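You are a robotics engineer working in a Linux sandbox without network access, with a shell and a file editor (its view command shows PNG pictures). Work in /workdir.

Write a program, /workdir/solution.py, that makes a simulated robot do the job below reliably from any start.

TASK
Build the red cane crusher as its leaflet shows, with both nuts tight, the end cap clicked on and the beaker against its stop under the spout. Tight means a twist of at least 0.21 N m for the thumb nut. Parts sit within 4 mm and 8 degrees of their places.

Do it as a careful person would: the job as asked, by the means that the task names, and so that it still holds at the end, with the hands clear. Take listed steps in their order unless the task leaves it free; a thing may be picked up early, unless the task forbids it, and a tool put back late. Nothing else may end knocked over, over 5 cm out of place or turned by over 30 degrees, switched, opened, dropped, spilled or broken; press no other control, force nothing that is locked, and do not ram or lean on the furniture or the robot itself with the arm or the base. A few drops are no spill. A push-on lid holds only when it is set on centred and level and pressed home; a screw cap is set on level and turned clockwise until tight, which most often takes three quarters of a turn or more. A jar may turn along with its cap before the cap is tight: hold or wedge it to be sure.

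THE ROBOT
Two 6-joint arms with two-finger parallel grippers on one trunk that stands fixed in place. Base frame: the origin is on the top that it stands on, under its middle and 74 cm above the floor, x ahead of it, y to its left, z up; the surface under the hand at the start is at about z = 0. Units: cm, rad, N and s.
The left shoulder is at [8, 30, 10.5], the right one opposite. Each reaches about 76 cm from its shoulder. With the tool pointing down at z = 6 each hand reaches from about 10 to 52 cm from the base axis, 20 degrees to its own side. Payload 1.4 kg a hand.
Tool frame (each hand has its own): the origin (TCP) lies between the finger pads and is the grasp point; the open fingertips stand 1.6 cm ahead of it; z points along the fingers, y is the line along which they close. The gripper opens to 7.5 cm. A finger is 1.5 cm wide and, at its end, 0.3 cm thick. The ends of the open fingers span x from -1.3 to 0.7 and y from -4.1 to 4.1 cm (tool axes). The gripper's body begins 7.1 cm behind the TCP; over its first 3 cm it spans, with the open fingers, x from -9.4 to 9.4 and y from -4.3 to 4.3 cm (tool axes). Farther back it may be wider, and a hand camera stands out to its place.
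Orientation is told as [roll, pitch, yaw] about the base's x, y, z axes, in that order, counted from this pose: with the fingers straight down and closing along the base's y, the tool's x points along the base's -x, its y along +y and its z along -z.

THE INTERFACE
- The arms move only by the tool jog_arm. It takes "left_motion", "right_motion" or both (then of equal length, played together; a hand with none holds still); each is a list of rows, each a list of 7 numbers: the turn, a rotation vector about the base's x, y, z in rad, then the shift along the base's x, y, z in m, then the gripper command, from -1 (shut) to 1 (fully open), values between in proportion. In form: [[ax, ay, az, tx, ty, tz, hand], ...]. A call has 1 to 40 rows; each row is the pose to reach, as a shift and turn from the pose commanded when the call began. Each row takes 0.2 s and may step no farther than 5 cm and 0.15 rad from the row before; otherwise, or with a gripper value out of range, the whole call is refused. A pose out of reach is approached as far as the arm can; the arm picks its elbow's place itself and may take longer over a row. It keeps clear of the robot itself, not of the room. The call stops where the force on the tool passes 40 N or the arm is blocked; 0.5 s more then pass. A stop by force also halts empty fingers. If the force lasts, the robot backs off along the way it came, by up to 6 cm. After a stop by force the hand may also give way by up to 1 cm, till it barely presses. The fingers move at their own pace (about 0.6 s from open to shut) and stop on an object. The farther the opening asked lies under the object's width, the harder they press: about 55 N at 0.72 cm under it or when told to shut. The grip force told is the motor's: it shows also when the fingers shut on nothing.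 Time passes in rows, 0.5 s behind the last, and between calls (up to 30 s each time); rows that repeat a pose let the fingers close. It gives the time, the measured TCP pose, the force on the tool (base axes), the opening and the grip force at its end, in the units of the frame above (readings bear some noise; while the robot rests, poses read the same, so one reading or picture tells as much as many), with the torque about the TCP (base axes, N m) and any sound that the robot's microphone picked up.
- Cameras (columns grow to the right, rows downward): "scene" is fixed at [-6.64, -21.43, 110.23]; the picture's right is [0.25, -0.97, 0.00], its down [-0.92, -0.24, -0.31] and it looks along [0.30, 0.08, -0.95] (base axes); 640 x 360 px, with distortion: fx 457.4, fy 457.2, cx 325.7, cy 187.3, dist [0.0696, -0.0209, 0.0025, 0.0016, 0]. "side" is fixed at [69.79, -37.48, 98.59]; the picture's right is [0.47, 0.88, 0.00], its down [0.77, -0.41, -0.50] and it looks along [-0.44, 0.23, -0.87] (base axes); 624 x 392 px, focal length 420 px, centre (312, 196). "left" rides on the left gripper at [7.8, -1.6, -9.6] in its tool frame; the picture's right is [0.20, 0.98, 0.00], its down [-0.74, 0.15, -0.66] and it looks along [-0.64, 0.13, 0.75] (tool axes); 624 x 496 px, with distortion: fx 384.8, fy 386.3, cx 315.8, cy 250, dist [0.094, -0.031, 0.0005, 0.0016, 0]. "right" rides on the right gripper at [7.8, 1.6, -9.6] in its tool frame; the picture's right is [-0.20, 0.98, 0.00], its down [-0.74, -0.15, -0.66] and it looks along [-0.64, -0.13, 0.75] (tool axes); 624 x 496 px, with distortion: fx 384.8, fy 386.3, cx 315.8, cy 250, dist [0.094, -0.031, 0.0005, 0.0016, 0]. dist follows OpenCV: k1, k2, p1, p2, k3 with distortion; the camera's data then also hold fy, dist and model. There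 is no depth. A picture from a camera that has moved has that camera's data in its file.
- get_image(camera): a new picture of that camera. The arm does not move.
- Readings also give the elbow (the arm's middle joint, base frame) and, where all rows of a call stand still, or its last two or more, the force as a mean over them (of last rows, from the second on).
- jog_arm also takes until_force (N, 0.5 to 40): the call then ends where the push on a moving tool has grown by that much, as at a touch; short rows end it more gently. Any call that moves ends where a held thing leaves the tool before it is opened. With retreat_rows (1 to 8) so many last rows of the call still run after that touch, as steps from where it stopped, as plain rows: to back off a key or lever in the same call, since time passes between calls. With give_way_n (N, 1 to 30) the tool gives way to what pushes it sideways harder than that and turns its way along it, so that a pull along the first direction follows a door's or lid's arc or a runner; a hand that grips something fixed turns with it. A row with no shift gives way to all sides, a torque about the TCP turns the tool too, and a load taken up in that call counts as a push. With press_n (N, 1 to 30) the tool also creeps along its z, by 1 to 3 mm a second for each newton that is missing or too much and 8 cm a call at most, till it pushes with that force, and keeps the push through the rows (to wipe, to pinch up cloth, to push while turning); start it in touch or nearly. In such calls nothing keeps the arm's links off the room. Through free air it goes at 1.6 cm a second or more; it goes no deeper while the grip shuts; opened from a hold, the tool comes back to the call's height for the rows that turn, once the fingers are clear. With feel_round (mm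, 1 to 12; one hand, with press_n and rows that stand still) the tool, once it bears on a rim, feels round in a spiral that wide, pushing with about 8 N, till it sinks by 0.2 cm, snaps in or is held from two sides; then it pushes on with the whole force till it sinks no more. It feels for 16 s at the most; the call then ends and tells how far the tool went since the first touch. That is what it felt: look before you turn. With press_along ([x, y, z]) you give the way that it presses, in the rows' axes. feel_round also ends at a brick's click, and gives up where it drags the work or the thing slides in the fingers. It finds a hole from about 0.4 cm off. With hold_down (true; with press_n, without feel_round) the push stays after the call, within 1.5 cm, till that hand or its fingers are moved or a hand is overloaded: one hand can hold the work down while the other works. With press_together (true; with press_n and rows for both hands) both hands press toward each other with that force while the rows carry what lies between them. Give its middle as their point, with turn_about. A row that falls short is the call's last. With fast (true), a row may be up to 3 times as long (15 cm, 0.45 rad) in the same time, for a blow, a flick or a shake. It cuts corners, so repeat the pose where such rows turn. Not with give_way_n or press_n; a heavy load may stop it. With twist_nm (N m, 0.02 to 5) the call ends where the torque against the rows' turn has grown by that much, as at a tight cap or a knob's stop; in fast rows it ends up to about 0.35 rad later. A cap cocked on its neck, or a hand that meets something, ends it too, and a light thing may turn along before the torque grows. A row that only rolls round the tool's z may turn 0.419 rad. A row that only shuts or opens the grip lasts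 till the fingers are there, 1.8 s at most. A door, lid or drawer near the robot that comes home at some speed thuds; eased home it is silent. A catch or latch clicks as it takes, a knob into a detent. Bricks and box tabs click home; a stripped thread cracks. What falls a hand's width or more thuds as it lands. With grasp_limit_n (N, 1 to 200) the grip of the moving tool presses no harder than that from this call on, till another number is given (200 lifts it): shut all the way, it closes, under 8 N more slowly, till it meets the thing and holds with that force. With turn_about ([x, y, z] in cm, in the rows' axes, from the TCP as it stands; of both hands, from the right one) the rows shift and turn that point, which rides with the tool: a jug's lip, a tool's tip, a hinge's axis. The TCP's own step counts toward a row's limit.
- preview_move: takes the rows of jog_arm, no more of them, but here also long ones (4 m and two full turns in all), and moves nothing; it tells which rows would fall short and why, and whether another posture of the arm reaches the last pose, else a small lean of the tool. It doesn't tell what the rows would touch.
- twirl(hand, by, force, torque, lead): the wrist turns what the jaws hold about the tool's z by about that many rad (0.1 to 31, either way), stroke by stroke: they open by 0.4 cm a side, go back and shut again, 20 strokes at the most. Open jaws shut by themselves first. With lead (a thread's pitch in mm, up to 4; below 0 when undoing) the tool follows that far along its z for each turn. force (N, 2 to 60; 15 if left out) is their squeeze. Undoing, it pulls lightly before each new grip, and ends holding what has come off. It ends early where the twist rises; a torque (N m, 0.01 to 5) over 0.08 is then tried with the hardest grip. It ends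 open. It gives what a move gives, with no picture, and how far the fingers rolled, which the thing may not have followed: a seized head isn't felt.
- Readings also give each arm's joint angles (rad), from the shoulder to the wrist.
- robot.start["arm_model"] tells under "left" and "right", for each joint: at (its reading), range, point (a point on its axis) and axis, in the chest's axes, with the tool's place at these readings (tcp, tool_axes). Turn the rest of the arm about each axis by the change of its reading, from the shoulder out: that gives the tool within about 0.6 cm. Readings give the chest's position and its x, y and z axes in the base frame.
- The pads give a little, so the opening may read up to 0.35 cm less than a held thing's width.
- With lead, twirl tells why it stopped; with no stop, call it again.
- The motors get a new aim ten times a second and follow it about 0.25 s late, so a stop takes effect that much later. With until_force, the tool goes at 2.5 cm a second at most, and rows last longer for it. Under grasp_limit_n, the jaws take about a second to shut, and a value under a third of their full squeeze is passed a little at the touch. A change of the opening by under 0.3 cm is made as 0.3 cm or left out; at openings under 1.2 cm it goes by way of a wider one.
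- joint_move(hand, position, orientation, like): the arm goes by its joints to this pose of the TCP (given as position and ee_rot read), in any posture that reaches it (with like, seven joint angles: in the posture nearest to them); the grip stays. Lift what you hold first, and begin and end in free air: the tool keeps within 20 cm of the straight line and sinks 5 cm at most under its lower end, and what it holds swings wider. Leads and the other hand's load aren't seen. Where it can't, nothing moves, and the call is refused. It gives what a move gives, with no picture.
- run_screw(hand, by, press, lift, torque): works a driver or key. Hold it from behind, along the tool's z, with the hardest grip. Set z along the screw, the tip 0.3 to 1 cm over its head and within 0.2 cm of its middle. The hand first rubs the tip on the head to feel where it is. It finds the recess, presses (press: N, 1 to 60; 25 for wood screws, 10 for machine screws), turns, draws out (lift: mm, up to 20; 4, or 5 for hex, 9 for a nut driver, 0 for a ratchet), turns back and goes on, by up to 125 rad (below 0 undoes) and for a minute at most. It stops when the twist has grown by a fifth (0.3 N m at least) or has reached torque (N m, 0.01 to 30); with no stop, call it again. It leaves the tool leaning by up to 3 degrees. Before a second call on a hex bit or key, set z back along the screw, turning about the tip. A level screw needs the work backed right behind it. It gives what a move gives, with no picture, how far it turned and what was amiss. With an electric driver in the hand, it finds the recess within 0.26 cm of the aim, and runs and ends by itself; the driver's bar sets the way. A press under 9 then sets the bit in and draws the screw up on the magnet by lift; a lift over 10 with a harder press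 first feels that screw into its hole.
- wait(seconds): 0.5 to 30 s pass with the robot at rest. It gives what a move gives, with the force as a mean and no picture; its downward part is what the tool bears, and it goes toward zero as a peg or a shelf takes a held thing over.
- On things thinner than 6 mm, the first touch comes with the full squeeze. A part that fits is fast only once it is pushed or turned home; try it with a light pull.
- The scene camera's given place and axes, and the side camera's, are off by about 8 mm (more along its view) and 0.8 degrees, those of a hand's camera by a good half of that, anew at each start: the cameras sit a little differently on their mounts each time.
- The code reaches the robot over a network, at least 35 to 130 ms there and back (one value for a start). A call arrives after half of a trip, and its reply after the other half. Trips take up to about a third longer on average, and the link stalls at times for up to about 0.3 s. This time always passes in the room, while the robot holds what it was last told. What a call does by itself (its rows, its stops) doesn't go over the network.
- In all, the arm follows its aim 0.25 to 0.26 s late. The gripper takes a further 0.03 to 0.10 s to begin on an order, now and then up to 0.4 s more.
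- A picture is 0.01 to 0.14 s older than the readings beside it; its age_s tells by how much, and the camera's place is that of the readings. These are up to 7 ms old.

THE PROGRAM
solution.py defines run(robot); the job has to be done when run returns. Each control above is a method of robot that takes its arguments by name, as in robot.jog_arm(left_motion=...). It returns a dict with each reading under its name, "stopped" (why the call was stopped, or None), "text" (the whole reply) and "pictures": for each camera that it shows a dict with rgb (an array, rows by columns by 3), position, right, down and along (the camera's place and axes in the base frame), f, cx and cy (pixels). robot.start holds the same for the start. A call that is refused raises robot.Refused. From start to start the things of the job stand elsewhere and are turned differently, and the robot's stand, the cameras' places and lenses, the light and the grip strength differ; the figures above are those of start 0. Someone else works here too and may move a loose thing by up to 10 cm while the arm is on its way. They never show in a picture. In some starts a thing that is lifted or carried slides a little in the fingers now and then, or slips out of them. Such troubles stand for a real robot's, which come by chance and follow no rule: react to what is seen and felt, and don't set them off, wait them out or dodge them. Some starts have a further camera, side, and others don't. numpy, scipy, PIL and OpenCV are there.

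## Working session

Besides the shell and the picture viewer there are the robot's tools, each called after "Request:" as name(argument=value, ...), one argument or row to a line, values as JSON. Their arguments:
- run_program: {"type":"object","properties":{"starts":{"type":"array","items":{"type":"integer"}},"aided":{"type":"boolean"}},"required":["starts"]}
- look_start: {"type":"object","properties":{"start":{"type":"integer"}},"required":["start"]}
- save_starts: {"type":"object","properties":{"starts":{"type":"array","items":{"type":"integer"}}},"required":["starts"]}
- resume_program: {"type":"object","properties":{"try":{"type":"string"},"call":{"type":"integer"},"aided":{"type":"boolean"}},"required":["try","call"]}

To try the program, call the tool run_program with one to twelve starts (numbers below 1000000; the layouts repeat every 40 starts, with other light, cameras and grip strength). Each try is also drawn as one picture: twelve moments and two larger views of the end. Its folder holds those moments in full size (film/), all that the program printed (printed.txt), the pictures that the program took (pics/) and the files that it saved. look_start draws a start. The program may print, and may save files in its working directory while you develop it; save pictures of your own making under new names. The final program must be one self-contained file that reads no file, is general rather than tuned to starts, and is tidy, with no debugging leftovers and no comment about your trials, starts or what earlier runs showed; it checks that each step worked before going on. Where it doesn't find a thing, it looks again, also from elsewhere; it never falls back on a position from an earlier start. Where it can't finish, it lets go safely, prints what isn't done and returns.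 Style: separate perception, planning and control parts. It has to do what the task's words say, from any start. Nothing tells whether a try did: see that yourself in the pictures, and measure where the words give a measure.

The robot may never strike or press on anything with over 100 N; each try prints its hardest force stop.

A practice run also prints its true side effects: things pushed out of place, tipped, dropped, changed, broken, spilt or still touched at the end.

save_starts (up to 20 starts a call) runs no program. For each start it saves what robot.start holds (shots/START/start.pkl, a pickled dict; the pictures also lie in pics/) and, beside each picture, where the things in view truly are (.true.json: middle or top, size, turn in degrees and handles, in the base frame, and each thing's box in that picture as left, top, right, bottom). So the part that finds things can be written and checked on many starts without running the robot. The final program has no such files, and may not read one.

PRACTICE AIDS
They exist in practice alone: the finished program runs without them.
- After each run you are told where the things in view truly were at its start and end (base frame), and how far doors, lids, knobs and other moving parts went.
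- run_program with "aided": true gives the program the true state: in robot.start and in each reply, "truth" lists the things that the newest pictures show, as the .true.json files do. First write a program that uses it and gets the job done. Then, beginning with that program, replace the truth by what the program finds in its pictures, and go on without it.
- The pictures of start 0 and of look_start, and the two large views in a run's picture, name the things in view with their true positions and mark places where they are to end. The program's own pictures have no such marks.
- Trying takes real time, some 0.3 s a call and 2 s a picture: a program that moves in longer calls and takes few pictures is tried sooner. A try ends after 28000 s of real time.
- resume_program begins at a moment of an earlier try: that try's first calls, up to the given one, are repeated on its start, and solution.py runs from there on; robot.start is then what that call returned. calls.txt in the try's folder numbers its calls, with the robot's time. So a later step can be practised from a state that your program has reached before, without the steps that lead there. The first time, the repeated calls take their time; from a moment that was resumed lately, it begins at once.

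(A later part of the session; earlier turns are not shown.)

```bash
cd /workdir && cat > tmp/ed2.py <<'E'
exec(open('dev/sub.py').read())
sub('c_shape','''                   Grip((0, 0, 10.6), 1.18, effort=4.0)],''','''                   Grip((0, 0, 10.6), 1.18, effort=4.0), Grip((0, 0, 0.6), 1.18, 1.25, effort=8.0)],''')
sub('h_plan','''    """One move of a part by one hand: into its seat, to the other hand for the leg `then`, or onto the table, where
    `rest` holds the poses in which it is let go and in which it then lies."""''','''    """One move of a part by one hand: into its seat, to the other hand for the leg `then`, along the table by the shift
    `drag`, or onto the table, where `rest` holds the poses in which it is let go and in which it then lies."""''')
sub('h_plan','''    then: object = None
''','''    then: object = None
    drag: np.ndarray = None
''')
sub('h_plan','''        self.spaces = {(hand, grip): Space(arms[hand], hand_balls(hand, min(grip.width + 0.7, FULL_OPENING)), self.solids)
''','''        self.spaces = {(hand, grip): Space(arms[hand], closing_balls(hand, grip.width), self.solids)
''')
sub('h_plan','''def edge_on(''','''def closing_balls(hand, width):
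    """The balls of a hand that is about to shut on a width, with those of its fingertips once it has."""
    shut = hand_balls(hand, width)
    return np.r_[hand_balls(hand, min(width + 0.7, FULL_OPENING)), shut[shut[:, 2] > 0]]


def edge_on(''')
sub('h_plan','''    def grabbing_leg(self):''','''    def dragging_leg(self):
        """A leg that draws a lying roll by one of its ends a little way towards the robot."""
        axis, balls = self.start[:3, 2], self.kind.balls
        shift = -4.5 * np.sign(axis[0]) * axis + 0.1 * Z
        middles = carry(self.start, balls[:, :3]) + shift
        free = abs(axis[0]) > 0.5 and all(np.all(solid.distance(middles) > 0.5 * balls[:, 3]) for solid in self.solids)
        taking = {(hand, grip): efforts + (0 if free and grip.width < 2 else np.inf)
                  for (hand, grip), efforts in self.efforts(self.start, (0 * Z, shift)).items()}
        leg = self._leg(taking, self._merged(taking).argmin(), None, self._merged(taking).min())
        leg.drag = shift
        return leg

    def grabbing_leg(self):''')
sub('h_plan','''                legs.append(handling.grabbing_leg())
''','''                legs.append(handling.grabbing_leg())
            if part.kind in ROLLS and all(leg.effort > 20 for leg in legs):
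                legs.append(handling.dragging_leg())
''')
sub('k_work','''        shift = way_off(self.scene, leg.part)
''','''        shift = way_off(self.scene, leg.part) if leg.drag is None else leg.drag
''')
sub('l_build','''            if self.misses % 3 == 2 or self.leg.grip.slack:
''','''            if self.leg.drag is not None:
                self.let_go(hand)
                self.withdraw(hand)
            elif self.misses % 3 == 2 or self.leg.grip.slack:
''')
sub('l_build','''leg.rest is not None, leg.effort)''','''leg.rest is not None, leg.drag, leg.effort)''')
sub('f_find','''            and all(solid.distance(part.middle()) > 0.5 for other in scene.parts for solid in other.solids()))''',
'''            and all(solid.distance(part.middle()) > 0.5 and np.all(solid.distance(inside) > 0.3 * part.kind.balls[:, 3])
                    for other in scene.parts for solid in other.solids()))''')
E
python3 tmp/ed2.py; cat > tmp/q22.py <<'E'
exec(open('/workdir/dev/fake.py').read().replace("__name__=='__main__'","False"))
print('tips',len(closing_balls('left',2))-len(hand_balls('left',2)),len(hand_balls('left',2)))
for f in sorted(glob.glob('runs/02[3-8]_start*/scene.pkl')):
    S=unpack_scene(pickle.load(open(f,'rb')));o=[]
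    for k,p in enumerate(S.parts):
        inside=carry(p.frame.at,p.kind.balls[:,:3])
        o.append((min((s.distance(inside)/p.kind.balls[:,3]).min() for q in S.parts[:k] for s in q.solids()) if k else 9,p.kind.name))
    if min(o)[0]<1.2: print(f,min(o))
for run in ('028_start38','028_start36','028_start18'):
    W=Fake(None);S,values=ck_scene(run+'/ck_*_s05');W.scene=S;W.unseen=[];W.floor=0.
    for h in HANDS: W.arms[h].values=values[h]
    S.parts=[p for p in S.parts if p.seat or p.kind is not SHORT_ROLL]
    xy={'8':(54.5,44.6),'6':(55.88,50.78)}[run[-1]] if run[-2]=='3' else (53.63,22.37)
    S.parts.append(Part(SHORT_ROLL,Frame(SHORT_ROLL.resting(rot_onto(Z,unit(np.array([1,.0,0]))),np.array([*xy,0]),.25),doubt(3*DEG,.2))));LOGS.clear();t=time.time()
    print([f.at[:2,3] for _,f in S.stands])
    try: W.persist(SEATS[5],4)
    except Trouble as e: print('FAIL',e)
    print(run,time.time()-t,*[l for l in LOGS if l.startswith(('LEG','TROU','plan'))],sep='\n  ')
E
python3 tmp/q22.py
```

```text
tips 40 160
runs/023_start5/scene.pkl (np.float64(0.9590107513490738), 'crank')
runs/024_start16/scene.pkl (np.float64(0.8945529008506026), 'short roll')
runs/028_start38/scene.pkl (np.float64(-0.16556962877292902), 'short roll')
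[array([47.31, 14.17]), array([68.14, 59.58]), array([ 67.88, -34.66])]
028_start38
  17.41297960281372
  plan short roll 14.4 21.7
  LEG 5 short roll left [54.5  44.6   2.39] 127.5 (0, 0, 0.6) False [-4.5  0.   0.1] 14.41
  plan short roll 4.9 12.4
  LEG 5 short roll left [50.   44.6   2.49] 127.5 (0, 0, 3.2) True None 17.23
  plan short roll 1.3 2.5
  LEG 5 short roll left [18.   52.85  2.19] 67.5 (0, 0, 6.4) False None 3.78
[array([48.72, 20.23]), array([69.17, 69.97]), array([ 69.34, -23.99])]
028_start36
  25.818049907684326
  plan short roll 6.3 17.9
  LEG 5 short roll left [55.88 50.78  2.39] 127.5 (0, 0, 0.6) False [-4.5  0.   0.1] 14.46
  plan short roll 3.0 15.3
  LEG 5 short roll left [51.38 50.78  2.49] 135.0 (0, 0, 6.4) True None 18.29
  plan short roll 0.7 8.1
  LEG 5 short roll right [12.   -9.03  2.19] -90.0 (0, 0, 5.0) True None 8.77
  plan short roll 1.1 2.6
  LEG 5 short roll right [ 26.   -37.03   2.19] 67.5 (0, 0, 6.4) False None 3.71
[array([49.26, -4.94]), array([67.95, 38.77]), array([ 67.03, -55.5 ])]
028_start18
  11.04697322845459
  plan short roll 5.7 13.1
  LEG 5 short roll left [53.63 22.37  2.39] 127.5 (0, 0, 3.2) True None 18.79
  plan short roll 1.6 3.0
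  LEG 5 short roll right [32.    9.89  3.38] 60.0 (0, 0, 6.4) False None 4.57
```

```bash
cd /workdir && sed -i 's/> 0.3 \* part.kind.balls\[:, 3\])/> 0.5 * part.kind.balls[:, 3])/' src/f_find.py && for s in 0 22 31 32 12 18; do echo "== $s"; awk '/^LEG/{seat=$2} /TROUBLE|^TURN|  !/{print seat": "$0}' runs/028_start$s/log.txt | grep -v "'heard', '\(click\|snap\)'" | sed -e 's/  */ /g;s/the //g' | cut -c1-190 | uniq -c | head -22; grep "VERIFY crank" runs/028_start$s/log.txt | tail -1; done
```

```text
== 0
      1 2: TROUBLE crusher is not where it was
      1 12: ! 604 jog_arm [('stopped', 'stopped in row 14 (right hand): torque grew by amount asked; commanded pose is now measured one')]
      1 12: ! 610 jog_arm [('stopped', 'stopped in row 7 (right hand): torque grew by amount asked; commanded pose is now measured one')]
      1 12: ! 616 jog_arm [('stopped', 'stopped in row 8 (right hand): torque grew by amount asked; commanded pose is now measured one')]
      1 12: ! 622 jog_arm [('stopped', 'stopped in row 9 (right hand): torque grew by amount asked; commanded pose is now measured one')]
      1 12: ! 628 jog_arm [('stopped', 'stopped in row 4 (right hand): torque grew by amount asked; commanded pose is now measured one')]
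      1 12: ! 634 jog_arm [('stopped', 'stopped in row 8 (right hand): torque grew by amount asked; commanded pose is now measured one')]
      1 12: ! 640 jog_arm [('stopped', 'stopped in row 8 (right hand): torque grew by amount asked; commanded pose is now measured one')]
      1 12: ! 646 jog_arm [('stopped', 'stopped in row 4 (right hand): torque grew by amount asked; commanded pose is now measured one')]
      1 12: ! 652 jog_arm [('stopped', 'stopped in row 8 (right hand): torque grew by amount asked; commanded pose is now measured one')]
      1 12: ! 658 jog_arm [('stopped', 'stopped in row 8 (right hand): torque grew by amount asked; commanded pose is now measured one')]
      1 12: ! 664 jog_arm [('stopped', 'stopped in row 9 (right hand): torque grew by amount asked; commanded pose is now measured one')]
      1 12: ! 670 jog_arm [('stopped', 'stopped in row 4 (right hand): torque grew by amount asked; commanded pose is now measured one')]
      1 12: ! 676 jog_arm [('stopped', 'stopped in row 8 (right hand): torque grew by amount asked; commanded pose is now measured one')]
      1 12: ! 682 jog_arm [('stopped', 'stopped in row 8 (right hand): torque grew by amount asked; commanded pose is now measured one')]
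      1 12: ! 688 jog_arm [('stopped', 'stopped in row 9 (right hand): torque grew by amount asked; commanded pose is now measured one')]
      1 12: ! 694 jog_arm [('stopped', 'stopped in row 4 (right hand): torque grew by amount asked; commanded pose is now measured one')]
      1 12: ! 700 jog_arm [('stopped', 'stopped in row 8 (right hand): torque grew by amount asked; commanded pose is now measured one')]
      1 12: ! 706 jog_arm [('stopped', 'stopped in row 9 (right hand): torque grew by amount asked; commanded pose is now measured one')]
      1 12: ! 712 jog_arm [('stopped', 'stopped in row 4 (right hand): torque grew by amount asked; commanded pose is now measured one')]
      1 12: ! 718 jog_arm [('stopped', 'stopped in row 8 (right hand): torque grew by amount asked; commanded pose is now measured one')]
      1 12: ! 724 jog_arm [('stopped', 'stopped in row 9 (right hand): torque grew by amount asked; commanded pose is now measured one')]
VERIFY crank 0.8 408.99 [-0.06  0.11  0.06] [ 3.08 -0.37] 0.54
== 22
      2 11: TROUBLE no bush is to be found
      1 12: ! 913 jog_arm [('stopped', 'stopped in row 6 (left hand): torque grew by amount asked; commanded pose is now measured one')]
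      1 13: ! 1088 jog_arm [('stopped', 'stopped in row 5 (left hand): torque grew by amount asked; commanded pose is now measured one')]
VERIFY crank 0.7 203.74 [-0.09  0.04 -0.02] [ 3.63 -1.15] -0.52
== 31
      1 2: TROUBLE bush is not where it was
      1 2: ! 285 jog_arm [('right hand out of reach, approached as far as arm can', 'row 17 (row 17: arm would meet other arm; short by 2.5 cm and 0.087 rad)')]
      1 5: ! 373 jog_arm [('stopped', 'stopped in row 3 (right hand): held thing left tool; commanded pose is now measured one')]
      1 5: TROUBLE right arm stopped on its way (stopped in row 3 (right hand): held thing left tool; commanded pose is now measured one)
      1 11: ! 580 jog_arm [('right hand out of reach, approached as far as arm can', 'row 13 (row 13: arm would meet other arm; short by 0.4 cm and 0.0 rad)')]
      1 11: TROUBLE right arm stopped on its way (right hand out of reach, approached as far as arm can)
      1 11: ! 595 jog_arm [('right hand out of reach, approached as far as arm can', 'row 4 (row 4: arm would meet other arm; short by 0.9 cm and 0.0 rad)')]
      1 11: TROUBLE right arm stopped on its way (right hand out of reach, approached as far as arm can)
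      1 11: ! 606 jog_arm [('right hand out of reach, approached as far as arm can', 'row 14 (row 14: arm would meet other arm; short by 0.5 cm and 0.0 rad)')]
      1 11: TROUBLE right arm stopped on its way (right hand out of reach, approached as far as arm can)
      1 11: TROUBLE fingers did not get bush
      1 12: ! 830 jog_arm [('stopped', 'stopped in row 30 (right hand): torque grew by amount asked; commanded pose is now measured one')]
      1 13: ! 852 jog_arm [('left hand out of reach, approached as far as arm can', 'row 3 (row 3: arm would meet other arm; short by 0.7 cm and 0.0 rad)')]
      1 13: TROUBLE left arm stopped on its way (left hand out of reach, approached as far as arm can)
      1 13: ! 999 jog_arm [('stopped', 'stopped in row 7 (left hand): torque grew by amount asked; commanded pose is now measured one')]
      1 16: ! 1068 jog_arm [('stopped', 'stopped in row 1 (right hand): force on tool passed its limit at 40 N (readings are from after stop); commanded pose is now measured one')]
      1 17: TURN -4.62 right (8.8, 0, 4.2)
      1 18: ! 1134 jog_arm [('right hand out of reach, approached as far as arm can', "row 20 (row 20: arm would meet robot's body; short by 0.9 cm and 0.052 rad)")]
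      1 18: TROUBLE right arm stopped on its way (right hand out of reach, approached as far as arm can)
      1 19: ! 1218 jog_arm [('stopped', 'stopped in row 1 (right hand): force on tool passed its limit at 41 N (readings are from after stop); commanded pose is now measured one')]
      1 19: TROUBLE right arm cannot reach along its line
VERIFY crank 0.75 356.99 [ 0.06  0.05 -0.02] [ 3.5 -1.1] 1.86
== 32
      1 3: TROUBLE long roll is not where it was
      2 8: TROUBLE hands find no place to meet
      1 12: ! 640 jog_arm [('stopped', 'stopped in row 36 (left hand): torque grew by amount asked; commanded pose is now measured one')]
      1 12: ! 656 jog_arm [('stopped', 'stopped in row 13 (left hand): torque grew by amount asked; commanded pose is now measured one')]
      1 13: ! 803 jog_arm [('stopped', 'stopped in row 4 (left hand): torque grew by amount asked; commanded pose is now measured one')]
      1 13: ! 809 jog_arm [('stopped', 'stopped in row 5 (left hand): torque grew by amount asked; commanded pose is now measured one')]
      1 13: ! 815 jog_arm [('stopped', 'stopped in row 5 (left hand): torque grew by amount asked; commanded pose is now measured one')]
      1 13: ! 821 jog_arm [('stopped', 'stopped in row 5 (left hand): torque grew by amount asked; commanded pose is now measured one')]
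      1 13: ! 827 jog_arm [('stopped', 'stopped in row 6 (left hand): torque grew by amount asked; commanded pose is now measured one')]
      1 13: ! 833 jog_arm [('stopped', 'stopped in row 5 (left hand): torque grew by amount asked; commanded pose is now measured one')]
      1 13: ! 839 jog_arm [('stopped', 'stopped in row 6 (left hand): torque grew by amount asked; commanded pose is now measured one')]
      1 13: ! 845 jog_arm [('stopped', 'stopped in row 6 (left hand): torque grew by amount asked; commanded pose is now measured one')]
      1 13: ! 851 jog_arm [('stopped', 'stopped in row 6 (left hand): torque grew by amount asked; commanded pose is now measured one')]
      1 13: ! 857 jog_arm [('stopped', 'stopped in row 6 (left hand): torque grew by amount asked; commanded pose is now measured one')]
      1 13: ! 863 jog_arm [('stopped', 'stopped in row 6 (left hand): torque grew by amount asked; commanded pose is now measured one')]
      1 13: ! 869 jog_arm [('stopped', 'stopped in row 6 (left hand): torque grew by amount asked; commanded pose is now measured one')]
      1 13: ! 875 jog_arm [('stopped', 'stopped in row 6 (left hand): torque grew by amount asked; commanded pose is now measured one')]
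      1 13: ! 881 jog_arm [('stopped', 'stopped in row 6 (left hand): torque grew by amount asked; commanded pose is now measured one')]
      1 13: ! 887 jog_arm [('stopped', 'stopped in row 6 (left hand): torque grew by amount asked; commanded pose is now measured one')]
      1 13: ! 893 jog_arm [('stopped', 'stopped in row 6 (left hand): torque grew by amount asked; commanded pose is now measured one')]
      1 13: ! 899 jog_arm [('stopped', 'stopped in row 6 (left hand): torque grew by amount asked; commanded pose is now measured one')]
      1 13: ! 905 jog_arm [('stopped', 'stopped in row 6 (left hand): torque grew by amount asked; commanded pose is now measured one')]
VERIFY crank 0.75 384.91 [ 0.07 -0.08  0.11] [ 3.71 -1.69] -1.3
== 12
      1 2: TROUBLE bush has shifted in fingers
      1 10: ! 394 jog_arm [('stopped', 'stopped in row 7 (left hand): held thing left tool; commanded pose is now measured one')]
      1 10: TROUBLE left arm stopped on its way (stopped in row 7 (left hand): held thing left tool; commanded pose is now measured one)
      1 12: ! 634 jog_arm [('stopped', 'stopped in row 33 (left hand): torque grew by amount asked; commanded pose is now measured one')]
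      1 13: ! 791 jog_arm [('stopped', 'stopped in row 7 (left hand): torque grew by amount asked; commanded pose is now measured one')]
      1 14: TROUBLE gear is not to be seen in its seat
      1 14: ! 1011 jog_arm [('stopped', 'stopped in row 9 (left hand): held thing left tool; commanded pose is now measured one'), ('heard', 'thud')]
      1 14: TROUBLE left arm stopped on its way (stopped in row 9 (left hand): held thing left tool; commanded pose is now measured one)
      2 14: TROUBLE gear is not to be seen in its seat
      1 14: TROUBLE no hand can take gear up
      2 14: TROUBLE no gear is to be found
== 18
      1 12: ! 588 jog_arm [('stopped', 'stopped in row 5 (right hand): torque grew by amount asked; commanded pose is now measured one')]
      1 13: ! 733 jog_arm [('stopped', 'stopped in row 11 (right hand): torque grew by amount asked; commanded pose is now measured one')]
      3 14: TROUBLE gear is not to be seen in its seat
      1 14: ! 1221 jog_arm [('right hand out of reach, approached as far as arm can', "row 2 (row 2: arm would meet robot's body; short by 0.6 cm and 0.0 rad)")]
      1 14: TROUBLE right arm stopped on its way (right hand out of reach, approached as far as arm can)
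      1 14: TROUBLE gear is not where it was
      1 14: TROUBLE no hand can take gear up
      2 14: TROUBLE no gear is to be found
```

```bash
cd /workdir && ./lg.sh 028_start0 12 13 "^hold|inspect|measure| v[01]" | sed -e "s/jog_arm.*in row \([0-9]*\).*/row \1/" | tr '\n' '|' | cut -c1-2600; echo; echo; ./lg.sh 028_start32 13 14 "^hold|inspect|measure| v[01]" | sed -e "s/jog_arm.*in row \([0-9]*\).*/row \1/" | sed -e 's/^nut \[.*\]/nut/' | tr '\n' '|' | cut -c1-3200
```

```text
LEG 12 thumb nut right [22.98 -23.8 1.94] 30.0 (0, 0, 1.0) False 2.06|sighted thumb nut [-0.09 0.19 0.13] 0.93|sighted thumb nut [-0.05 -0.11 0.1] 0.9|at grasp [0. -0.07 -0.01]|closed thumb nut -0.19 47.3|side view 0.82 106|off [-0.36 0.16 1.47] tilt [0.86 -0.05] yaw -131.34|peck 0.75 0.07 [-0.04 0.06 -0.] [2.2, 0.6, 0.1] 2.71|slide -0.25 0.01 [0.01 0.03 -0.] [-0.1, 1.1, 8.2]|VERIFY thumb nut 0.88 159.83 [0.01 -0.04 0.04] [0.36 -0.14] -131.37|stroke right 105.0 29.98 2.87|nut [0.11 0.09 -0.06] 0.84|nut [-0.15 0.09 0.01] 0.85|nut [-0.05 0.03 0.01] 0.69|nut [-0.01 -0.02 -0.04] 0.53|nut [0.03 -0.01 0.01] 0.34|nut [0.01 -0.01 0.02] 0.19|nut [0.01 0.01 -0.] 0.15|nut [-0. 0.01 -0.01] 0.14|nut [-0.01 0. 0.02] 0.14|nut [0.02 0. -0.04] 0.18|nut [-0. 0.01 0.01] 0.17|nut [-0.02 -0.01 -0.01] 0.17|nut [0.04 0.02 0.01] 0.17|nut [-0.03 -0. -0.] 0.17|nut [0.03 -0.01 -0.01] 0.17|nut [-0.02 0. -0.02] 0.16|nut [0.04 0. 0.03] 0.16|nut [-0. 0.01 0.01] 0.17|nut [0.04 0.01 0.01] 0.16|nut [-0.02 0. -0.] 0.15|nut [-0.01 -0.01 0.03] 0.14|nut [0.01 -0. -0.] 0.12|nut [0. 0.04 0.04] 0.13|nut [-0. -0.03 -0.03] 0.13|nut [0.01 0.01 -0.] 0.12|nut [0. -0.01 0.01] 0.12|nut [-0.02 0.01 -0.01] 0.12|nut [0.05 -0.02 -0.02] 0.12|nut [-0.01 0.02 0.02] 0.13|nut [-0.05 0.04 -0.] 0.12|nut [0.07 -0.08 0.01] 0.13|nut [-0.02 0.02 0.] 0.13|nut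 [0.01 0.02 -0.01] 0.14|nut [0. -0.02 -0.01] 0.14|nut [-0.01 0.02 0.01] 0.14|nut [0.01 -0.01 0.] 0.13|nut [0. 0. -0.] 0.13|nut [-0.01 -0.02 0.] 0.13|nut [0.01 0.02 0.01] 0.14|nut [-0.02 -0. -0.02] 0.14|nut [0.03 -0. -0.02] 0.14|nut [-0.01 0.01 0.02] 0.14|nut [0.01 -0.01 -0.] 0.14|nut [-0.01 0. 0.01] 0.14|nut [-0.01 -0.03 -0.] 0.15|nut [-0.02 0.02 -0.02] 0.15|nut [0.01 0.03 0.03] 0.14|nut [0. -0.04 -0.01] 0.14|nut [-0.03 0.02 0.02] 0.14|nut [-0.01 0.08 -0.02] 0.15|nut [0.04 -0.07 0.01] 0.14|nut [-0.01 0.01 -0.02] 0.15|nut [-0. -0.01 0.01] 0.15|nut [-0.01 0.01 0.01] 0.15|nut [0.02 -0.01 -0.02] 0.15|nut [0.01 -0.02 0.03] 0.15|nut [-0.02 0.04 -0.02] 0.14|nut [-0.04 0.04 0.] 0.14|nut [0.06 -0.08 -0.02] 0.14|nut [-0. 0.02 0.05] 0.14|nut [0. -0. -0.02] 0.15|nut [-0.01 -0. 0.01] 0.15|nut [0.01 0.02 -0.02] 0.15|nut [-0. -0.03 0.] 0.15|nut [0. 0.01 0.02] 0.14|nut [-0.01 -0.04 -0.01] 0.14|nut [0.03 0.04 0.03] 0.14|nut [-0. -0.02 -0.] 0.14|nut [-0.03 0.03 -0.01] 0.14|nut [-0. -0. 0.01] 0.14|nut [0.01 -0.03 -0.01] 0.14|nut [0.01 0.01 0.02] 0.15|nut [-0.01 0.03 -0.] 0.16|nut [-0.02 0.02 -0.01] 0.14|nut [0.04 -0.07 -0.02] 0.15|TROUBLE the thumb nut does not run down its stud|stroke left 97.5 37.52 3.53|nut [0.07 0.09 -0.03] 0.04|nut [0.04 -0.03 -0.01] -0.0|nut [-0.02 -0. 0.02] 


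LEG 13 thumb nut left [18.5 -17.78 1.95] 22.5 (0, 0, 1.0) False 1.57|sighted thumb nut [-0.07 0.09 -0.06] 0.99|sighted thumb nut [-0.1 -0.06 0.01] 0.97|at grasp [-0.02 -0.19 0.05]|closed thumb nut -0.04 55.2|side view 0.79 50|off [-0.02 -0.15 2.3] tilt [-0.44 0.26] yaw -175.24|peck 0.75 0.08 [-0.02 0.03 0.] [0.7, -1.6, 4.5] 2.86|slide -0.25 0.04 [-0.04 0.01 0.] [1.0, 0.7, 9.9]|VERIFY thumb nut 0.81 139.88 [0.01 -0.04 0.07] [-0.29 0.08] -174.79|stroke left 120.0 22.49 2.36|nut 0.82|nut 0.85|nut 0.71|nut 0.55|nut 0.4|nut 0.27|nut 0.14|nut 0.14|nut 0.13|nut 0.14|nut 0.14|nut 0.15|nut 0.16|nut 0.17|nut 0.16|nut 0.17|nut 0.16|nut 0.15|nut 0.16|nut 0.16|nut 0.17|nut 0.16|nut 0.16|nut 0.15|nut 0.15|nut 0.16|nut 0.16|nut 0.16|nut 0.16|nut 0.17|nut 0.17|nut 0.16|nut 0.16|nut 0.16|nut 0.16|nut 0.16|nut 0.16|nut 0.17|nut 0.17|nut 0.17|nut 0.16|nut 0.16|nut 0.17|nut 0.17|nut 0.17|nut 0.17|nut 0.17|nut 0.17|nut 0.17|nut 0.17|nut 0.17|nut 0.17|nut 0.17|nut 0.17|nut 0.17|nut 0.17|nut 0.16|nut 0.16|nut 0.17|nut 0.18|nut 0.18|nut 0.18|nut 0.19|nut 0.18|nut 0.18|nut 0.18|nut 0.18|nut 0.18|nut 0.18|nut 0.18|nut 0.18|nut 0.18|nut 0.19|nut 0.19|nut 0.18|nut 0.18|nut 0.18|TROUBLE the thumb nut does not run down its stud|stroke right 112.5 29.99 2.81|nut 0.12|nut 0.06|nut 0.05|twist 0.48 0.47|== checkpoint 1264 s14 t=2286 cpu=262|real 5131|plan gear 1.2 1.6|
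```

```bash
cd /workdir && cat > tmp/ed3.py <<'E'
exec(open('dev/sub.py').read())
sub('k_work','''        free, height, turned = [0.05], self.sight(), 0.0
''','''        free, height, turned, stops = [0.05], self.sight(), 0.0, 0
''')
sub('k_work','''            turned += len(self.tools) * np.pi / 24
''','''            turned, stops = turned + len(self.tools) * np.pi / 24, stops + 1 if stopped else 0
''')
sub('k_work','''                if stopped and height < 0.1:''','''                if stopped and height < (0.1 if stops < 3 else 0.33):''')
E
python3 tmp/ed3.py; grep -n "missing\|^ok bush\|^stand" runs/028_start22/log.txt | cut -c1-120; awk '/_s11|s11 t=/{p=1} /^LEG 11/{p=0} p' runs/028_start22/log.txt | grep -v "^measure\| v0" | sed -e 's/  */ /g;s/\[ /[/g;s/ \]/]/g;s/inspect //' | awk '$NF>0.5 || /TROUB|ok/' | cut -c1-90 | head -40; python3 - <<'E'
import pickle
m=pickle.load(open('/workdir/runs/028_start22/meta.pkl','rb'))
print([t['centre'] for t in m[5]['truth'] if 'bush' in t['name']], [t['centre'] for t in m[5]['truth'] if 'base' in t['name']])
E
```

```text
2:stand [44.22 35.5 ] 4.26 0.67 from [44.02 36.67] 4.5
3:stand [63.52 84.1 ] 179.77 0.64 from [44.   83.64] 0.0
4:stand [63.22 -9.34] 179.81 0.67 from [43.5  -8.86] 0.0
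5:ok bush [ 8.86 63.74  0.85] 189 0.92 180
6:ok bush [22.11 72.53  2.04] 155 0.95 0
7:ok bush [22.56 65.59  2.04] 156 0.92 0
9:ok bush [29.4  53.43  2.04] 120 0.81 0
10:ok bush [18.   47.95  2.04] 114 0.85 0
11:ok bush [21.63 58.57  2.04] 101 0.76 0
42:missing []
321:ok bush [27.38  2.36  1.89] 121 0.9 71
== checkpoint 487 s11 t=1062 cpu=270
real 1886
plan bush 0.8 9.7
[[17.6, 48.3, 2.1], [21.1, 59.0, 2.1], [8.3, 64.2, 0.9], [29.1, 53.9, 2.1], [22.0, 66.1, 2.1], [21.6, 73.0, 2.1]] [[25.9, 28.5, 9.3]]
```

```bash
cd /workdir && awk '/s11 t=/{p=1} /s12 t=/{p=0} p' runs/028_start22/log.txt | grep -v "^measure\| v0\|^hold" | sed -e 's/  */ /g;s/\[ /[/g;s/ \]/]/g;s/inspect //' | cut -c1-110 | awk '!/^\[/ || $NF>0.55' | head -60;  awk '/s11 t=/{p=1} /s12 t=/{p=0} p' runs/028_start22/log.txt | grep -c inspect
```

```text
== checkpoint 487 s11 t=1062 cpu=270
real 1886
plan bush 0.8 9.7
LEG 11 bush left [8.52 64.06 0.85] 142.5 (0, 0, 0.45) True 10.54
sighted bush [0.25 -0.46 0.12] 0.85
sighted bush [0.03 -0.02 0.26] 0.98
at grasp [-0.04 -0.01 0.04]
closed bush -0.18 52.2
put [0.01 -0.01 -0.21]
[31.05 24.68 2.3] 40 3 bush 22.16 0.61
[32.37 29.96 2.3] 40 4 bush 33.2 0.68
TROUBLE no bush is to be found
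[27.75 1.98 2.3] 26 3 bush 49.69 0.58
TROUBLE no bush is to be found
[27.75 1.92 2.3] 25 3 bush 121.39 0.9
ok bush [27.38 2.36 1.89] 121 0.9 71
plan bush 0.9 3.1
LEG 11 bush right [27.38 2.36 1.89] 67.5 (0, 0, 1.4) False 3.98
sighted bush [0.47 -0.19 -0.07] 0.61
sighted bush [0.03 -0.03 0.13] 0.63
at grasp [-0.04 -0.05 -0.03]
closed bush -0.29 56.5
side view 0.0 0
off [0.34 0.27 5.54] tilt [-0.68 0.55] yaw 94.03
peck 3.6 3.75 [0.15 0.46 -0.] [2.1, 2.9, 3.7] 2.21
off [0.57 -0.01 4.15] tilt [-1.42 1.02] yaw 94.08
peck 3.6 2.73 [-0.04 0.29 -0.] [0.1, 0.5, 1.2] 2.21
off [0.15 0.06 3.22] tilt [-10.07 -0.37] yaw 93.49
slide 1.6 2.74 [0.16 0.79 -0.] [-1.1, -2.1, 1.3]
peck 1.1 1.67 [0.15 0.85 -0.] [1.6, 1.9, 5.0] 2.21
off [0.65 -0.08 1.91] tilt [-3.56 0.2] yaw 94.44
peck 1.1 0.63 [0.09 0.26 -0.] [1.2, 2.4, 3.9] 2.21
off [1.18 0.07 0.27] tilt [-7.42 -0.11] yaw 94.57
off [0.56 0.03 -0.04] tilt [0.25 -0.24] yaw 94.65
peck 1.1 0.64 [-0.12 0.19 0.] [1.2, 3.6, 0.9] 2.21
off [-0.49 0.02 1.27] tilt [1.25 0.31] yaw 94.94
slide 0.2 0.13 [-0.03 0.02 0.] [2.0, 2.3, 2.9]
VERIFY bush 0.6 72.21 [0.15 -0.01 0.08] [-0.45 -0.57] 95.14
13
```

```bash
cd /workdir && awk '/s11 t=/{p=1} /s12 t=/{p=0} p' runs/028_start22/log.txt | grep "inspect\|TROUB\|measure" | sed -e 's/  */ /g;s/\[ /[/g;s/ \]/]/g;s/inspect //' | cut -c1-70 | head -30; python3 - <<'E'
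import pickle
m=pickle.load(open('/workdir/runs/028_start22/meta.pkl','rb'))
print([(x['n'],x['cam'][0]) for x in m if 487<x['n']<530])
x=[x for x in m if x['n']>520][0]
print([(t['centre'],t['tilt']) for t in x['truth'] if 'bush' in t['name']])
E
sed -n 228,444p src/f_find.py
```

```text
[28. 2.23 2.39] 3 3 bush 39.84 0.53
[27.52 2.08 2.3] 9 4 bush 50.16 0.54
[13. -3.53 2.3] 11 3 bush 33.42 0.55
[27.42 1.91 2.3] 34 4 bush 47.06 0.53
[4.65 88.7 2.3] 37 3 bush -12.57 0.35
[31.05 24.68 2.3] 40 3 bush 22.16 0.61
[32.37 29.96 2.3] 40 4 bush 33.2 0.68
[30.06 29.63 2.3] 40 4 bush 11.97 0.44
[13.23 88.37 0.9] 43 4 bush -58.58 0.21
TROUBLE no bush is to be found
measure l 0.71/328 l 0.63/495 bias [-0.2 -0.38 -0.38 0.15 -0.05 0.] [-
[27.75 1.98 2.3] 26 3 bush 49.69 0.58
[30.72 30.03 2.3] 26 2 bush -1.35 0.36
[30.06 25.08 2.3] 28 3 bush 15.54 0.49
TROUBLE no bush is to be found
measure l 0.63/973 l 0.67/773 bias [-0.15 0.2 0.03 0.16 0.04 0.17] [-0
[27.75 1.92 2.3] 25 3 bush 121.39 0.9
measure r 0.62/294 held r 0.62/99 bias [0.85 -0.32 0.23 -0.01 0.19 -0.
measure r 0.67/301 held r 0.63/98 bias [0.04 -0.14 0.2 -0.03 0.13 0.14
measure r 0.69/260 held r 0.60/71 bias [1.27 -0.22 -0.23 -0.05 0.07 0.
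measure r 0.60/246 held r 0.56/53 bias [0.77 0.01 -0.06 -0.07 -0.06 0.
measure r 0.61/413 held r 0.28/5 bias [1.71 -0.4 -0.12 -0.12 -0. -0.1]
measure r 0.76/272 held r 0.74/45 bias [0.48 -0.11 -0.1 -0.02 0.03 -0.
measure r 0.70/314 held r 0.53/84 bias [0.22 -0.09 -0.05 0.06 0.03 0.0
measure l 0.00/0 r 0.53/350 bias [0. 0. 0. 0. 0. 0.] [-0.08 0.04 0.13 
[(490, 'l'), (492, 'l'), (496, 'l'), (508, 'l'), (511, 'l'), (513, 'l'), (516, 'r'), (518, 'r'), (520, 'r'), (522, 'r'), (524, 'r'), (526, 'r'), (528, 'r')]
[([21.0, 29.2, 9.1], 0), ([23.9, 25.6, 9.1], 0), ([27.4, 2.4, 2.2], 71), ([24.8, 31.7, 9.1], 0), ([21.0, 29.1, 17.0], 0), ([24.8, 31.7, 17.0], 0)]
        return [box for box in boxes if box.at[2, 3] + box.half[2] < below]

    def ground(self, points, below=2.5):
        """The heights of the surfaces under points."""
        heights = np.zeros(np.shape(points)[:-1])
        for box in self.floors(below):
            over = np.all(np.abs(carry(inverse(box.at), points)[..., :2]) < box.half[:2], -1)
            heights = np.maximum(heights, over * (box.at[2, 3] + box.half[2]))
        return heights

    def levels(self, point, within, below=2.5):
        """The heights of the surfaces near a point."""
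        around = heading(np.arange(24) * np.pi / 12) * np.linspace(0, within, 5)[:, None, None]
        return np.unique(self.ground(point + around.reshape(-1, 3), below).round(2))


def grounded(scene, kind, at):
    """A part's pose, set on the level under it if it nearly stands there."""
    if abs(at[2, 2]) > np.cos(4.5 * DEG):
        at = turn_about(carry(at, kind.shape.middle), rot_onto(at[:3, 2], np.sign(at[2, 2]) * Z)) @ at
    corners = carry(at, kind.corners)
    lowest = corners[corners[:, 2] < corners[:, 2].min() + 0.05].mean(0)
    gap = min(corners[:, 2].min() - scene.levels(lowest, 6.0 if kind is PLATE else 1.5, lowest[2] + 0.5), key=abs)
    return shifted(at, -gap * Z) if abs(gap) < 0.35 else at


def best_views(pictures, point, size, count, screens):
    """The pictures that show a place best."""
    probes = point + size * np.r_[np.eye(3)[:2], -np.eye(3)[:2], [0 * Z]]

    def merit(picture):
        seen = picture.shows(probes)
        seen[seen] = unhidden(probes[seen], picture.eye(), screens)
        return seen.mean() ** 2 / norm(picture.eye() - point) * min(1.0, 0.3 + unit(picture.eye() - point)[2])

    merits = {picture: merit(picture) for picture in pictures if picture.faces(point, size)}
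    return [picture for picture in sorted(merits, key=merits.get, reverse=True) if merits[picture] > 0.003][:count]


def find_card(points, y):
    """The pose of the stand, with its middle at about y, on whose printed card the most points lie."""
    points = points[(points[:, 0] > 40) & (points[:, 2] > 2) & (np.abs(points[:, 1] - y) < 22)]
    frames = pose((50, y, 0)) @ spin(np.arange(-14, 14.1, 0.5) * DEG)
    feet = carry(inverse(frames), points) @ [1, 0, -np.tan(CARD_LEAN)]
    steps = np.arange(-12, 12, 0.15)
    counts = np.array([ramp(-np.abs(each[:, None] - steps), -0.6, -0.1).sum(0) for each in feet])
    turn, step = np.unravel_index(counts.argmax(), counts.shape)
    log("card", len(points), counts.max())
    return frames[turn] @ pose(steps[step] * X)


def find_fixtures(scene, pictures, points):
    """Adds the two boards, the three leaflet stands and other large things to the scene. The points are those that
    the pictures share."""
    y = scene.base.frame.at[1, 3]
    chart, screens = Chart((-6, 72), (y - 85, y + 95), 0.5), scene.screens()
    tints, seen = overview(pictures, scene.wood, chart, [0.0, BOARD_TOP], screens)

    def placed(shape, starts, span):
        views = best_views(pictures, carry(starts[0], shape.middle), 12, 10, ())
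        shifts = lattice(*[np.arange(-half, half + 0.1, 0.15) for half in span], [0])
        at = max((seek(shape, start @ spin(turn), views[:6], shifts, screens) for start in starts
                  for turn in np.arange(-3, 3.1) * DEG), key=lambda found: found[0])[1]
        at = max((seek(shape, at @ spin(turn), views, shifts[norm(shifts) < 1], screens)
                  for turn in np.arange(-1, 1.1, 0.5) * DEG), key=lambda found: found[0])[1]
        return refine(shape, at, views, screens, doubt([1e-4, 1e-4, 0.03], [1, 1, 0.01]), (3, 3, 3, 2.5, 2))[1:]

    pale = np.minimum(tints["pale"][1], 0.6) * (1 - tints["red"][1]) + 0.5 * tints["red"][1]
    for side, shape in BOARDS.items():
        spans = [(y + middle * side - 3.5, y + middle * side + 3.5) for middle in (31, 25, 37)]
        starts = [find_rectangle(chart, pale, (14, 14), np.arange(-21, 22, 1.5) * DEG, (16, 38), ys)[1] for ys in spans]
        fit, frame = placed(shape, starts, (1, 1))
        if fit > 0.3:
            scene.boards.append((shape, frame))
    odd, grey = (cv2.morphologyEx(tints[tint][0], cv2.MORPH_OPEN, disc(1.5 / chart.pitch)) for tint in ("odd", "grey"))
    wall = np.maximum.accumulate(grey * (chart.places[..., 0] > 42), 0)
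    for turn, middle, inner in ((0, y + 9, y + 9), (np.pi, y + 56, y + 48), (np.pi, y - 38, y - 32)):
        at = find_rectangle(chart, wall, (4, 11), np.arange(-12, 13) * DEG, (46, 60), (inner - 1, inner + 1), 1.5)[1]
        at = at @ pose((-4, middle - inner, 0)) if turn else find_card(points, middle)
        fit, frame = 0.0, None
        for back in (0, 3, -3, 6):
            if fit < 0.42:
                starts = [at @ pose((back + (SHEET_DEPTH if turn else 0), along, 0)) @ spin(turn) for along in (0, -4, 4)]
                fit, frame = max(placed(STAND, starts, (1.5, 2.2)), (fit, frame), key=lambda found: found[0])
        scene.stands.append((STAND, frame))
        log("stand", frame.at[:2, 3], yaw_of(frame.at) / DEG, fit, "from", at[:2, 3], yaw_of(at) / DEG)
        if fit < 0.3:
            scene.clutter.append(block((-0.5, SHEET_DEPTH), (-27, 27), (0, 27)).moved(at))
    known = scene.solids() + TRUNK
    far = (np.abs(chart.places[..., 1] - y) > 50) & (seen[0] > 0.1)
    far &= np.min([solid.distance(chart.points(0.1)) for solid in known], 0) > 2
    large = cv2.morphologyEx(np.uint8((odd > 0.6) & far & (chart.places[..., 0] < 44)), cv2.MORPH_OPEN, disc(8))
    for outline in cv2.findContours(large, cv2.RETR_EXTERNAL, cv2.CHAIN_APPROX_SIMPLE)[0]:
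        centre, size, angle = cv2.minAreaRect(np.float32(outline[:, 0, ::-1] * chart.pitch + chart.low))
        at = pose((*centre, 0)) @ spin(angle * DEG)
        scene.clutter += [Solid(at, np.r_[np.array(size) / 2 + rim, top], False) for rim, top in ((0, 9), (3, 1.5))]


def guesses(scene, kind, spot, upright):
    """Poses in which a kind may lie at a spot, each with the shifts over which to seek it."""
    below = spot[2] + 0.3 if kind.shape.size < 3 else 2.5
    for tilt in kind.rests:
        flat = tilt % 180 == 0
        if upright == (flat and kind.fold != 1):
            axes = rot_about(X, tilt * DEG)
            extent = norm(((kind.corners - kind.shape.middle) @ axes.T)[:, :2]).max()
            span = 1.0 if extent < 1.8 else 1.6 if extent < 3.9 else 4.5
            steps = np.arange(-span, span + 0.01, 0.1 if span < 1.5 else 0.16)
            shifts = lattice(steps, steps, [0] if upright else scene.levels(spot, extent, below))
            if upright:
                shifts[:, 2] = scene.ground(spot + shifts, below)
            level = shifts[:, 2].mean()
            count = 1 if upright else int(9 * extent ** 0.85 * (1 if flat else min(1, abs(tilt) / 60)))
            for angle, own in lattice(np.arange(count) * 2 * np.pi / count, np.arange(3 if kind.fold > 1 else 1)):
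                turned = rot_about(Z, angle) @ axes @ rot_about(Z, own * 10 * DEG)
                yield tilt, kind.resting(turned, spot, level), shifts - level * Z


def polish(shape, at, pictures, screens, bonus):
    """A better pose near a rough one, sought by turning the shape about one axis after the other."""
    shifts, step = lattice(*[np.arange(-0.6, 0.61, 0.1)] * 3), min(0.7 / shape.size, 0.2)
    for axis, turns in ((Z, (-1, 0, 1)), (None, (-2, -1, 0, 1, 2)), (Z, (-0.5, 0, 0.5))):
        axis = unit(np.cross(Z, at[:3, 2] + 0.01 * X)) if axis is None else axis
        turned = [turn_about(carry(at, shape.middle), rot(axis * turn * step)) @ at for turn in turns]
        at = max((seek(shape, each, pictures, shifts, screens, bonus) for each in turned), key=lambda f: f[0])[1]
    return at


@dataclass(order=True)
class Match:
    """A part that may lie somewhere: the evidence for it, and how well it agrees with the pictures."""
    evidence: float = -np.inf
    fit: float = 0.0
    part: Part = field(default=None, compare=False)


def judge(scene, kind, at, views, screens, cov):
    """A kind's match with views, settled from a rough pose."""
    weight, fit, frame = refine(kind.shape, at, views, screens, cov, (3, 3, 2.5, 2))
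    tinted = sum(cover(kind, scene.wood, frame.at, picture, 1).max() for picture in views)
    return Match((fit - 0.4) * weight + 0.7 * tinted, fit + 0.7 * tinted / (weight + 20), Part(kind, frame))


def identify(scene, pictures, spot, kinds, upright):
    """The best match of the kinds, upright or else, with what lies at a spot."""
    screens = [solid for solid in scene.screens() if solid.distance(spot) < 22]
    views = best_views(pictures, spot, 2.0, 5, screens)
    bonuses = {kind: functools.partial(cover, kind, scene.wood) for kind in kinds}
    tried = [(*seek(kind.shape, at, views[:3 if kind.shape.size < 3 else 2], shifts, screens, bonuses[kind]), kind, tilt)
             for kind in kinds if len(views) > 1 for tilt, at, shifts in guesses(scene, kind, spot, upright)]
    cov = doubt(3 * DEG, [0.4, 0.4, 0.1]) if upright else doubt(6 * DEG, 0.4)
    chosen, best = [], Match()
    for _, at, kind, tilt in sorted(tried, key=lambda entry: -entry[0]):
        if len(chosen) < (3 if upright else 5) and chosen.count((kind, tilt)) < 2:
            chosen.append((kind, tilt))
            if not upright:
                at = polish(kind.shape, at, views[:3], screens, bonuses[kind])
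            best = max(best, judge(scene, kind, at, views, screens, cov))
    if not upright and best.part and best.part.kind in ROLLS:
        either_way = best.part.frame.at @ turn_about(4.45 * Z, rot_about(X, np.array([0, np.pi])))
        best = max(judge(scene, kind, at, views, screens, cov) for kind in kinds if kind in ROLLS for at in either_way)
    return best


def sign_maps(scene, pictures, chart, on_crusher):
    """Maps of the signs of parts, each as (sign, levels, values on them, least value of a peak, distance of peaks).
    Beside the tints, the signs are the ribs of a lying roll and the plumb sides of a thin sleeve or a thick roll."""
    plain = [0.9, 2.3, 3.3, 4.2] + [8.8, 17.9] * on_crusher
    levels, asides = np.array([(z, 0) for z in plain] + [(3, 0.94), (5.5, 0.94), (8, 0.94), (9.3, 0.59), (10.7, 0.59),
                                                         (3.7, 2.1), (6.3, 2.1)]).T
    tints, seen = overview(pictures, scene.wood, chart, levels, scene.screens(scene.parts), asides)
    tints = {tint: values * ramp(seen, 0, 0.8) for tint, values in tints.items()}

    def blurred(values, blur):
        return cv2.GaussianBlur(values, (0, 0), blur / chart.pitch)

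    def opened(values, radius):
        return cv2.morphologyEx(values, cv2.MORPH_OPEN, disc(radius / chart.pitch))

    searches = [("brass", [0, 1], 0.1, 0.5), ("black", [0, 1], 0.15, 0.7), ("red", [1], 0.25, 2.0), ("grey", [1, 2], 0.18, 0.9)]
    searches += [(tint, [k], 0.25, 0.5) for tint in ("brass", "black") for k in (4, 5)] * on_crusher
    for tint, picked, least, blur in searches:
        maps = [blurred(values, blur) for values in tints[tint][picked]]
        yield tint, levels[picked], [each - 0.9 * opened(each, min(5 * blur, 7.0)) for each in maps], least, 3 * blur
    yield "ribbed", [2.5] * 2, [blurred(opened(blurred(each, 0.5), 1.2), 0.7) for each in tints["ribbed"][2:4]], 0.15, 3.0
    sleeve, shaft, body = (blurred(each.mean(0), 0.18) for each in np.split(tints["plumb"][-7:], (3, 5)))
    yield "thin", [5.5], [sleeve], 0.42, 2.0
    yield "thick", [5.5], [np.sqrt(shaft * body)], 0.38, 3.0


def by_a_foot(point):
    """Whether a point lies where the bolts of an arm's foot may pass for parts."""
    return min(solid.distance(point * [1, 1, 0]) for solid in FOOT_PLATES) < 2


def spots_in(scene, pictures, xs, ys, on_crusher=False):
    """Places that show a sign of a part, the clearest first, as (sign, point)."""
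    chart, spots = Chart(xs, ys, 0.33), []
    for sign, levels, maps, least, apart in sign_maps(scene, pictures, chart, on_crusher):
        for place, value in chart.peaks(np.max(maps, 0), least, apart):
            point = np.r_[place, levels[np.argmax([chart.read(values, place) for values in maps])]]
            if scene.is_open(point, sign != "grey") and point[2] - scene.ground(point, point[2]) < 6.1:
                if sign == "red":
                    zone = [(middle - 8, middle + 8) for middle in place]
                    point[:2] = find_rectangle(chart, maps[0], (10, 3), np.arange(0, 180, 10) * DEG, *zone)[1][:2, 3]
                by_foot = sign != "brass" and by_a_foot(point)
                spots.append((value * {"brass": 2.0, "ribbed": 0.8}.get(sign, 1.0) * (0.3 if by_foot else 1), sign, point))
    return [spot[1:] for spot in sorted(spots, key=lambda spot: -spot[0])]


def kinds_at(scene, sign, spot):
    """The missing kinds that may lie at a spot which no known part takes up."""
    if any(solid.distance(spot) < 0.9 for part in scene.parts for solid in part.solids()):
        return []
    return [kind for kind in scene.missing() if sign in kind.signs]
```

```bash
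cd /workdir && cat > tmp/q23.py <<'E'
exec(open('dev/lib.py').read())
run='028_start22';S,values=ck_scene(run+'/ck_*_s11')
S.parts=[p for p in S.parts if p.seat or p.kind is not BUSH]
P=[runpic(run,n,values) for n in (508,511,513)]
for p in P: p.frame.cov=doubt(.2*DEG,.08)
spot=np.array([28,2.23,2.39]);scr=[s for s in S.screens() if s.distance(spot)<22]
print(S.levels(spot,1.7,2.7))
ims=[]
for up in (True,False):
    m=identify(S,P,spot,[BUSH],up);print(up,m.evidence,m.fit,m.part.middle(),m.part.frame.at[:3,2])
    ims+=[draw(Outline(p,BUSH.shape,m.part.frame,scr)) for p in P]
bonus=functools.partial(cover,BUSH,S.wood)
T=sorted([(*seek(BUSH.shape,at,P,sh,scr,bonus),t) for t,at,sh in guesses(S,BUSH,spot,False)],key=lambda e:-e[0])
for e in T[:10]: print(round(e[0]),e[2],carry(e[1],BUSH.shape.middle),e[1][:3,2])
mont(ims,3,'tmp/a.png',1)
E
python3 tmp/q23.py
```

```text
[1.19]
True 8.266808727629666 0.4148757496197024 [27.33  2.3   2.07] [-0.02 -0.02 -1.  ]
False 40.658656279332234 0.5324441523268875 [27.51  2.21  1.72] [0.21 0.74 0.64]
104 71 [27.7   2.33  2.29] [-0.82 -0.47  0.33]
86 71 [27.5   2.43  2.29] [0.   0.95 0.33]
72 71 [27.2   2.33  2.29] [ 0.82 -0.47  0.33]
71 90 [27.1   2.33  2.44] [-0.87 -0.5   0.  ]
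71 71 [27.5   2.53  2.29] [0.47 0.82 0.33]
69 71 [27.5   2.53  2.29] [ 0.47 -0.82  0.33]
67 90 [27.1   2.13  2.44] [0.87 0.5  0.  ]
66 71 [27.7   2.73  2.29] [-0.47 -0.82  0.33]
64 90 [27.3   2.03  2.44] [0.5  0.87 0.  ]
60 90 [27.4   2.23  2.44] [ 0.87 -0.5   0.  ]
```

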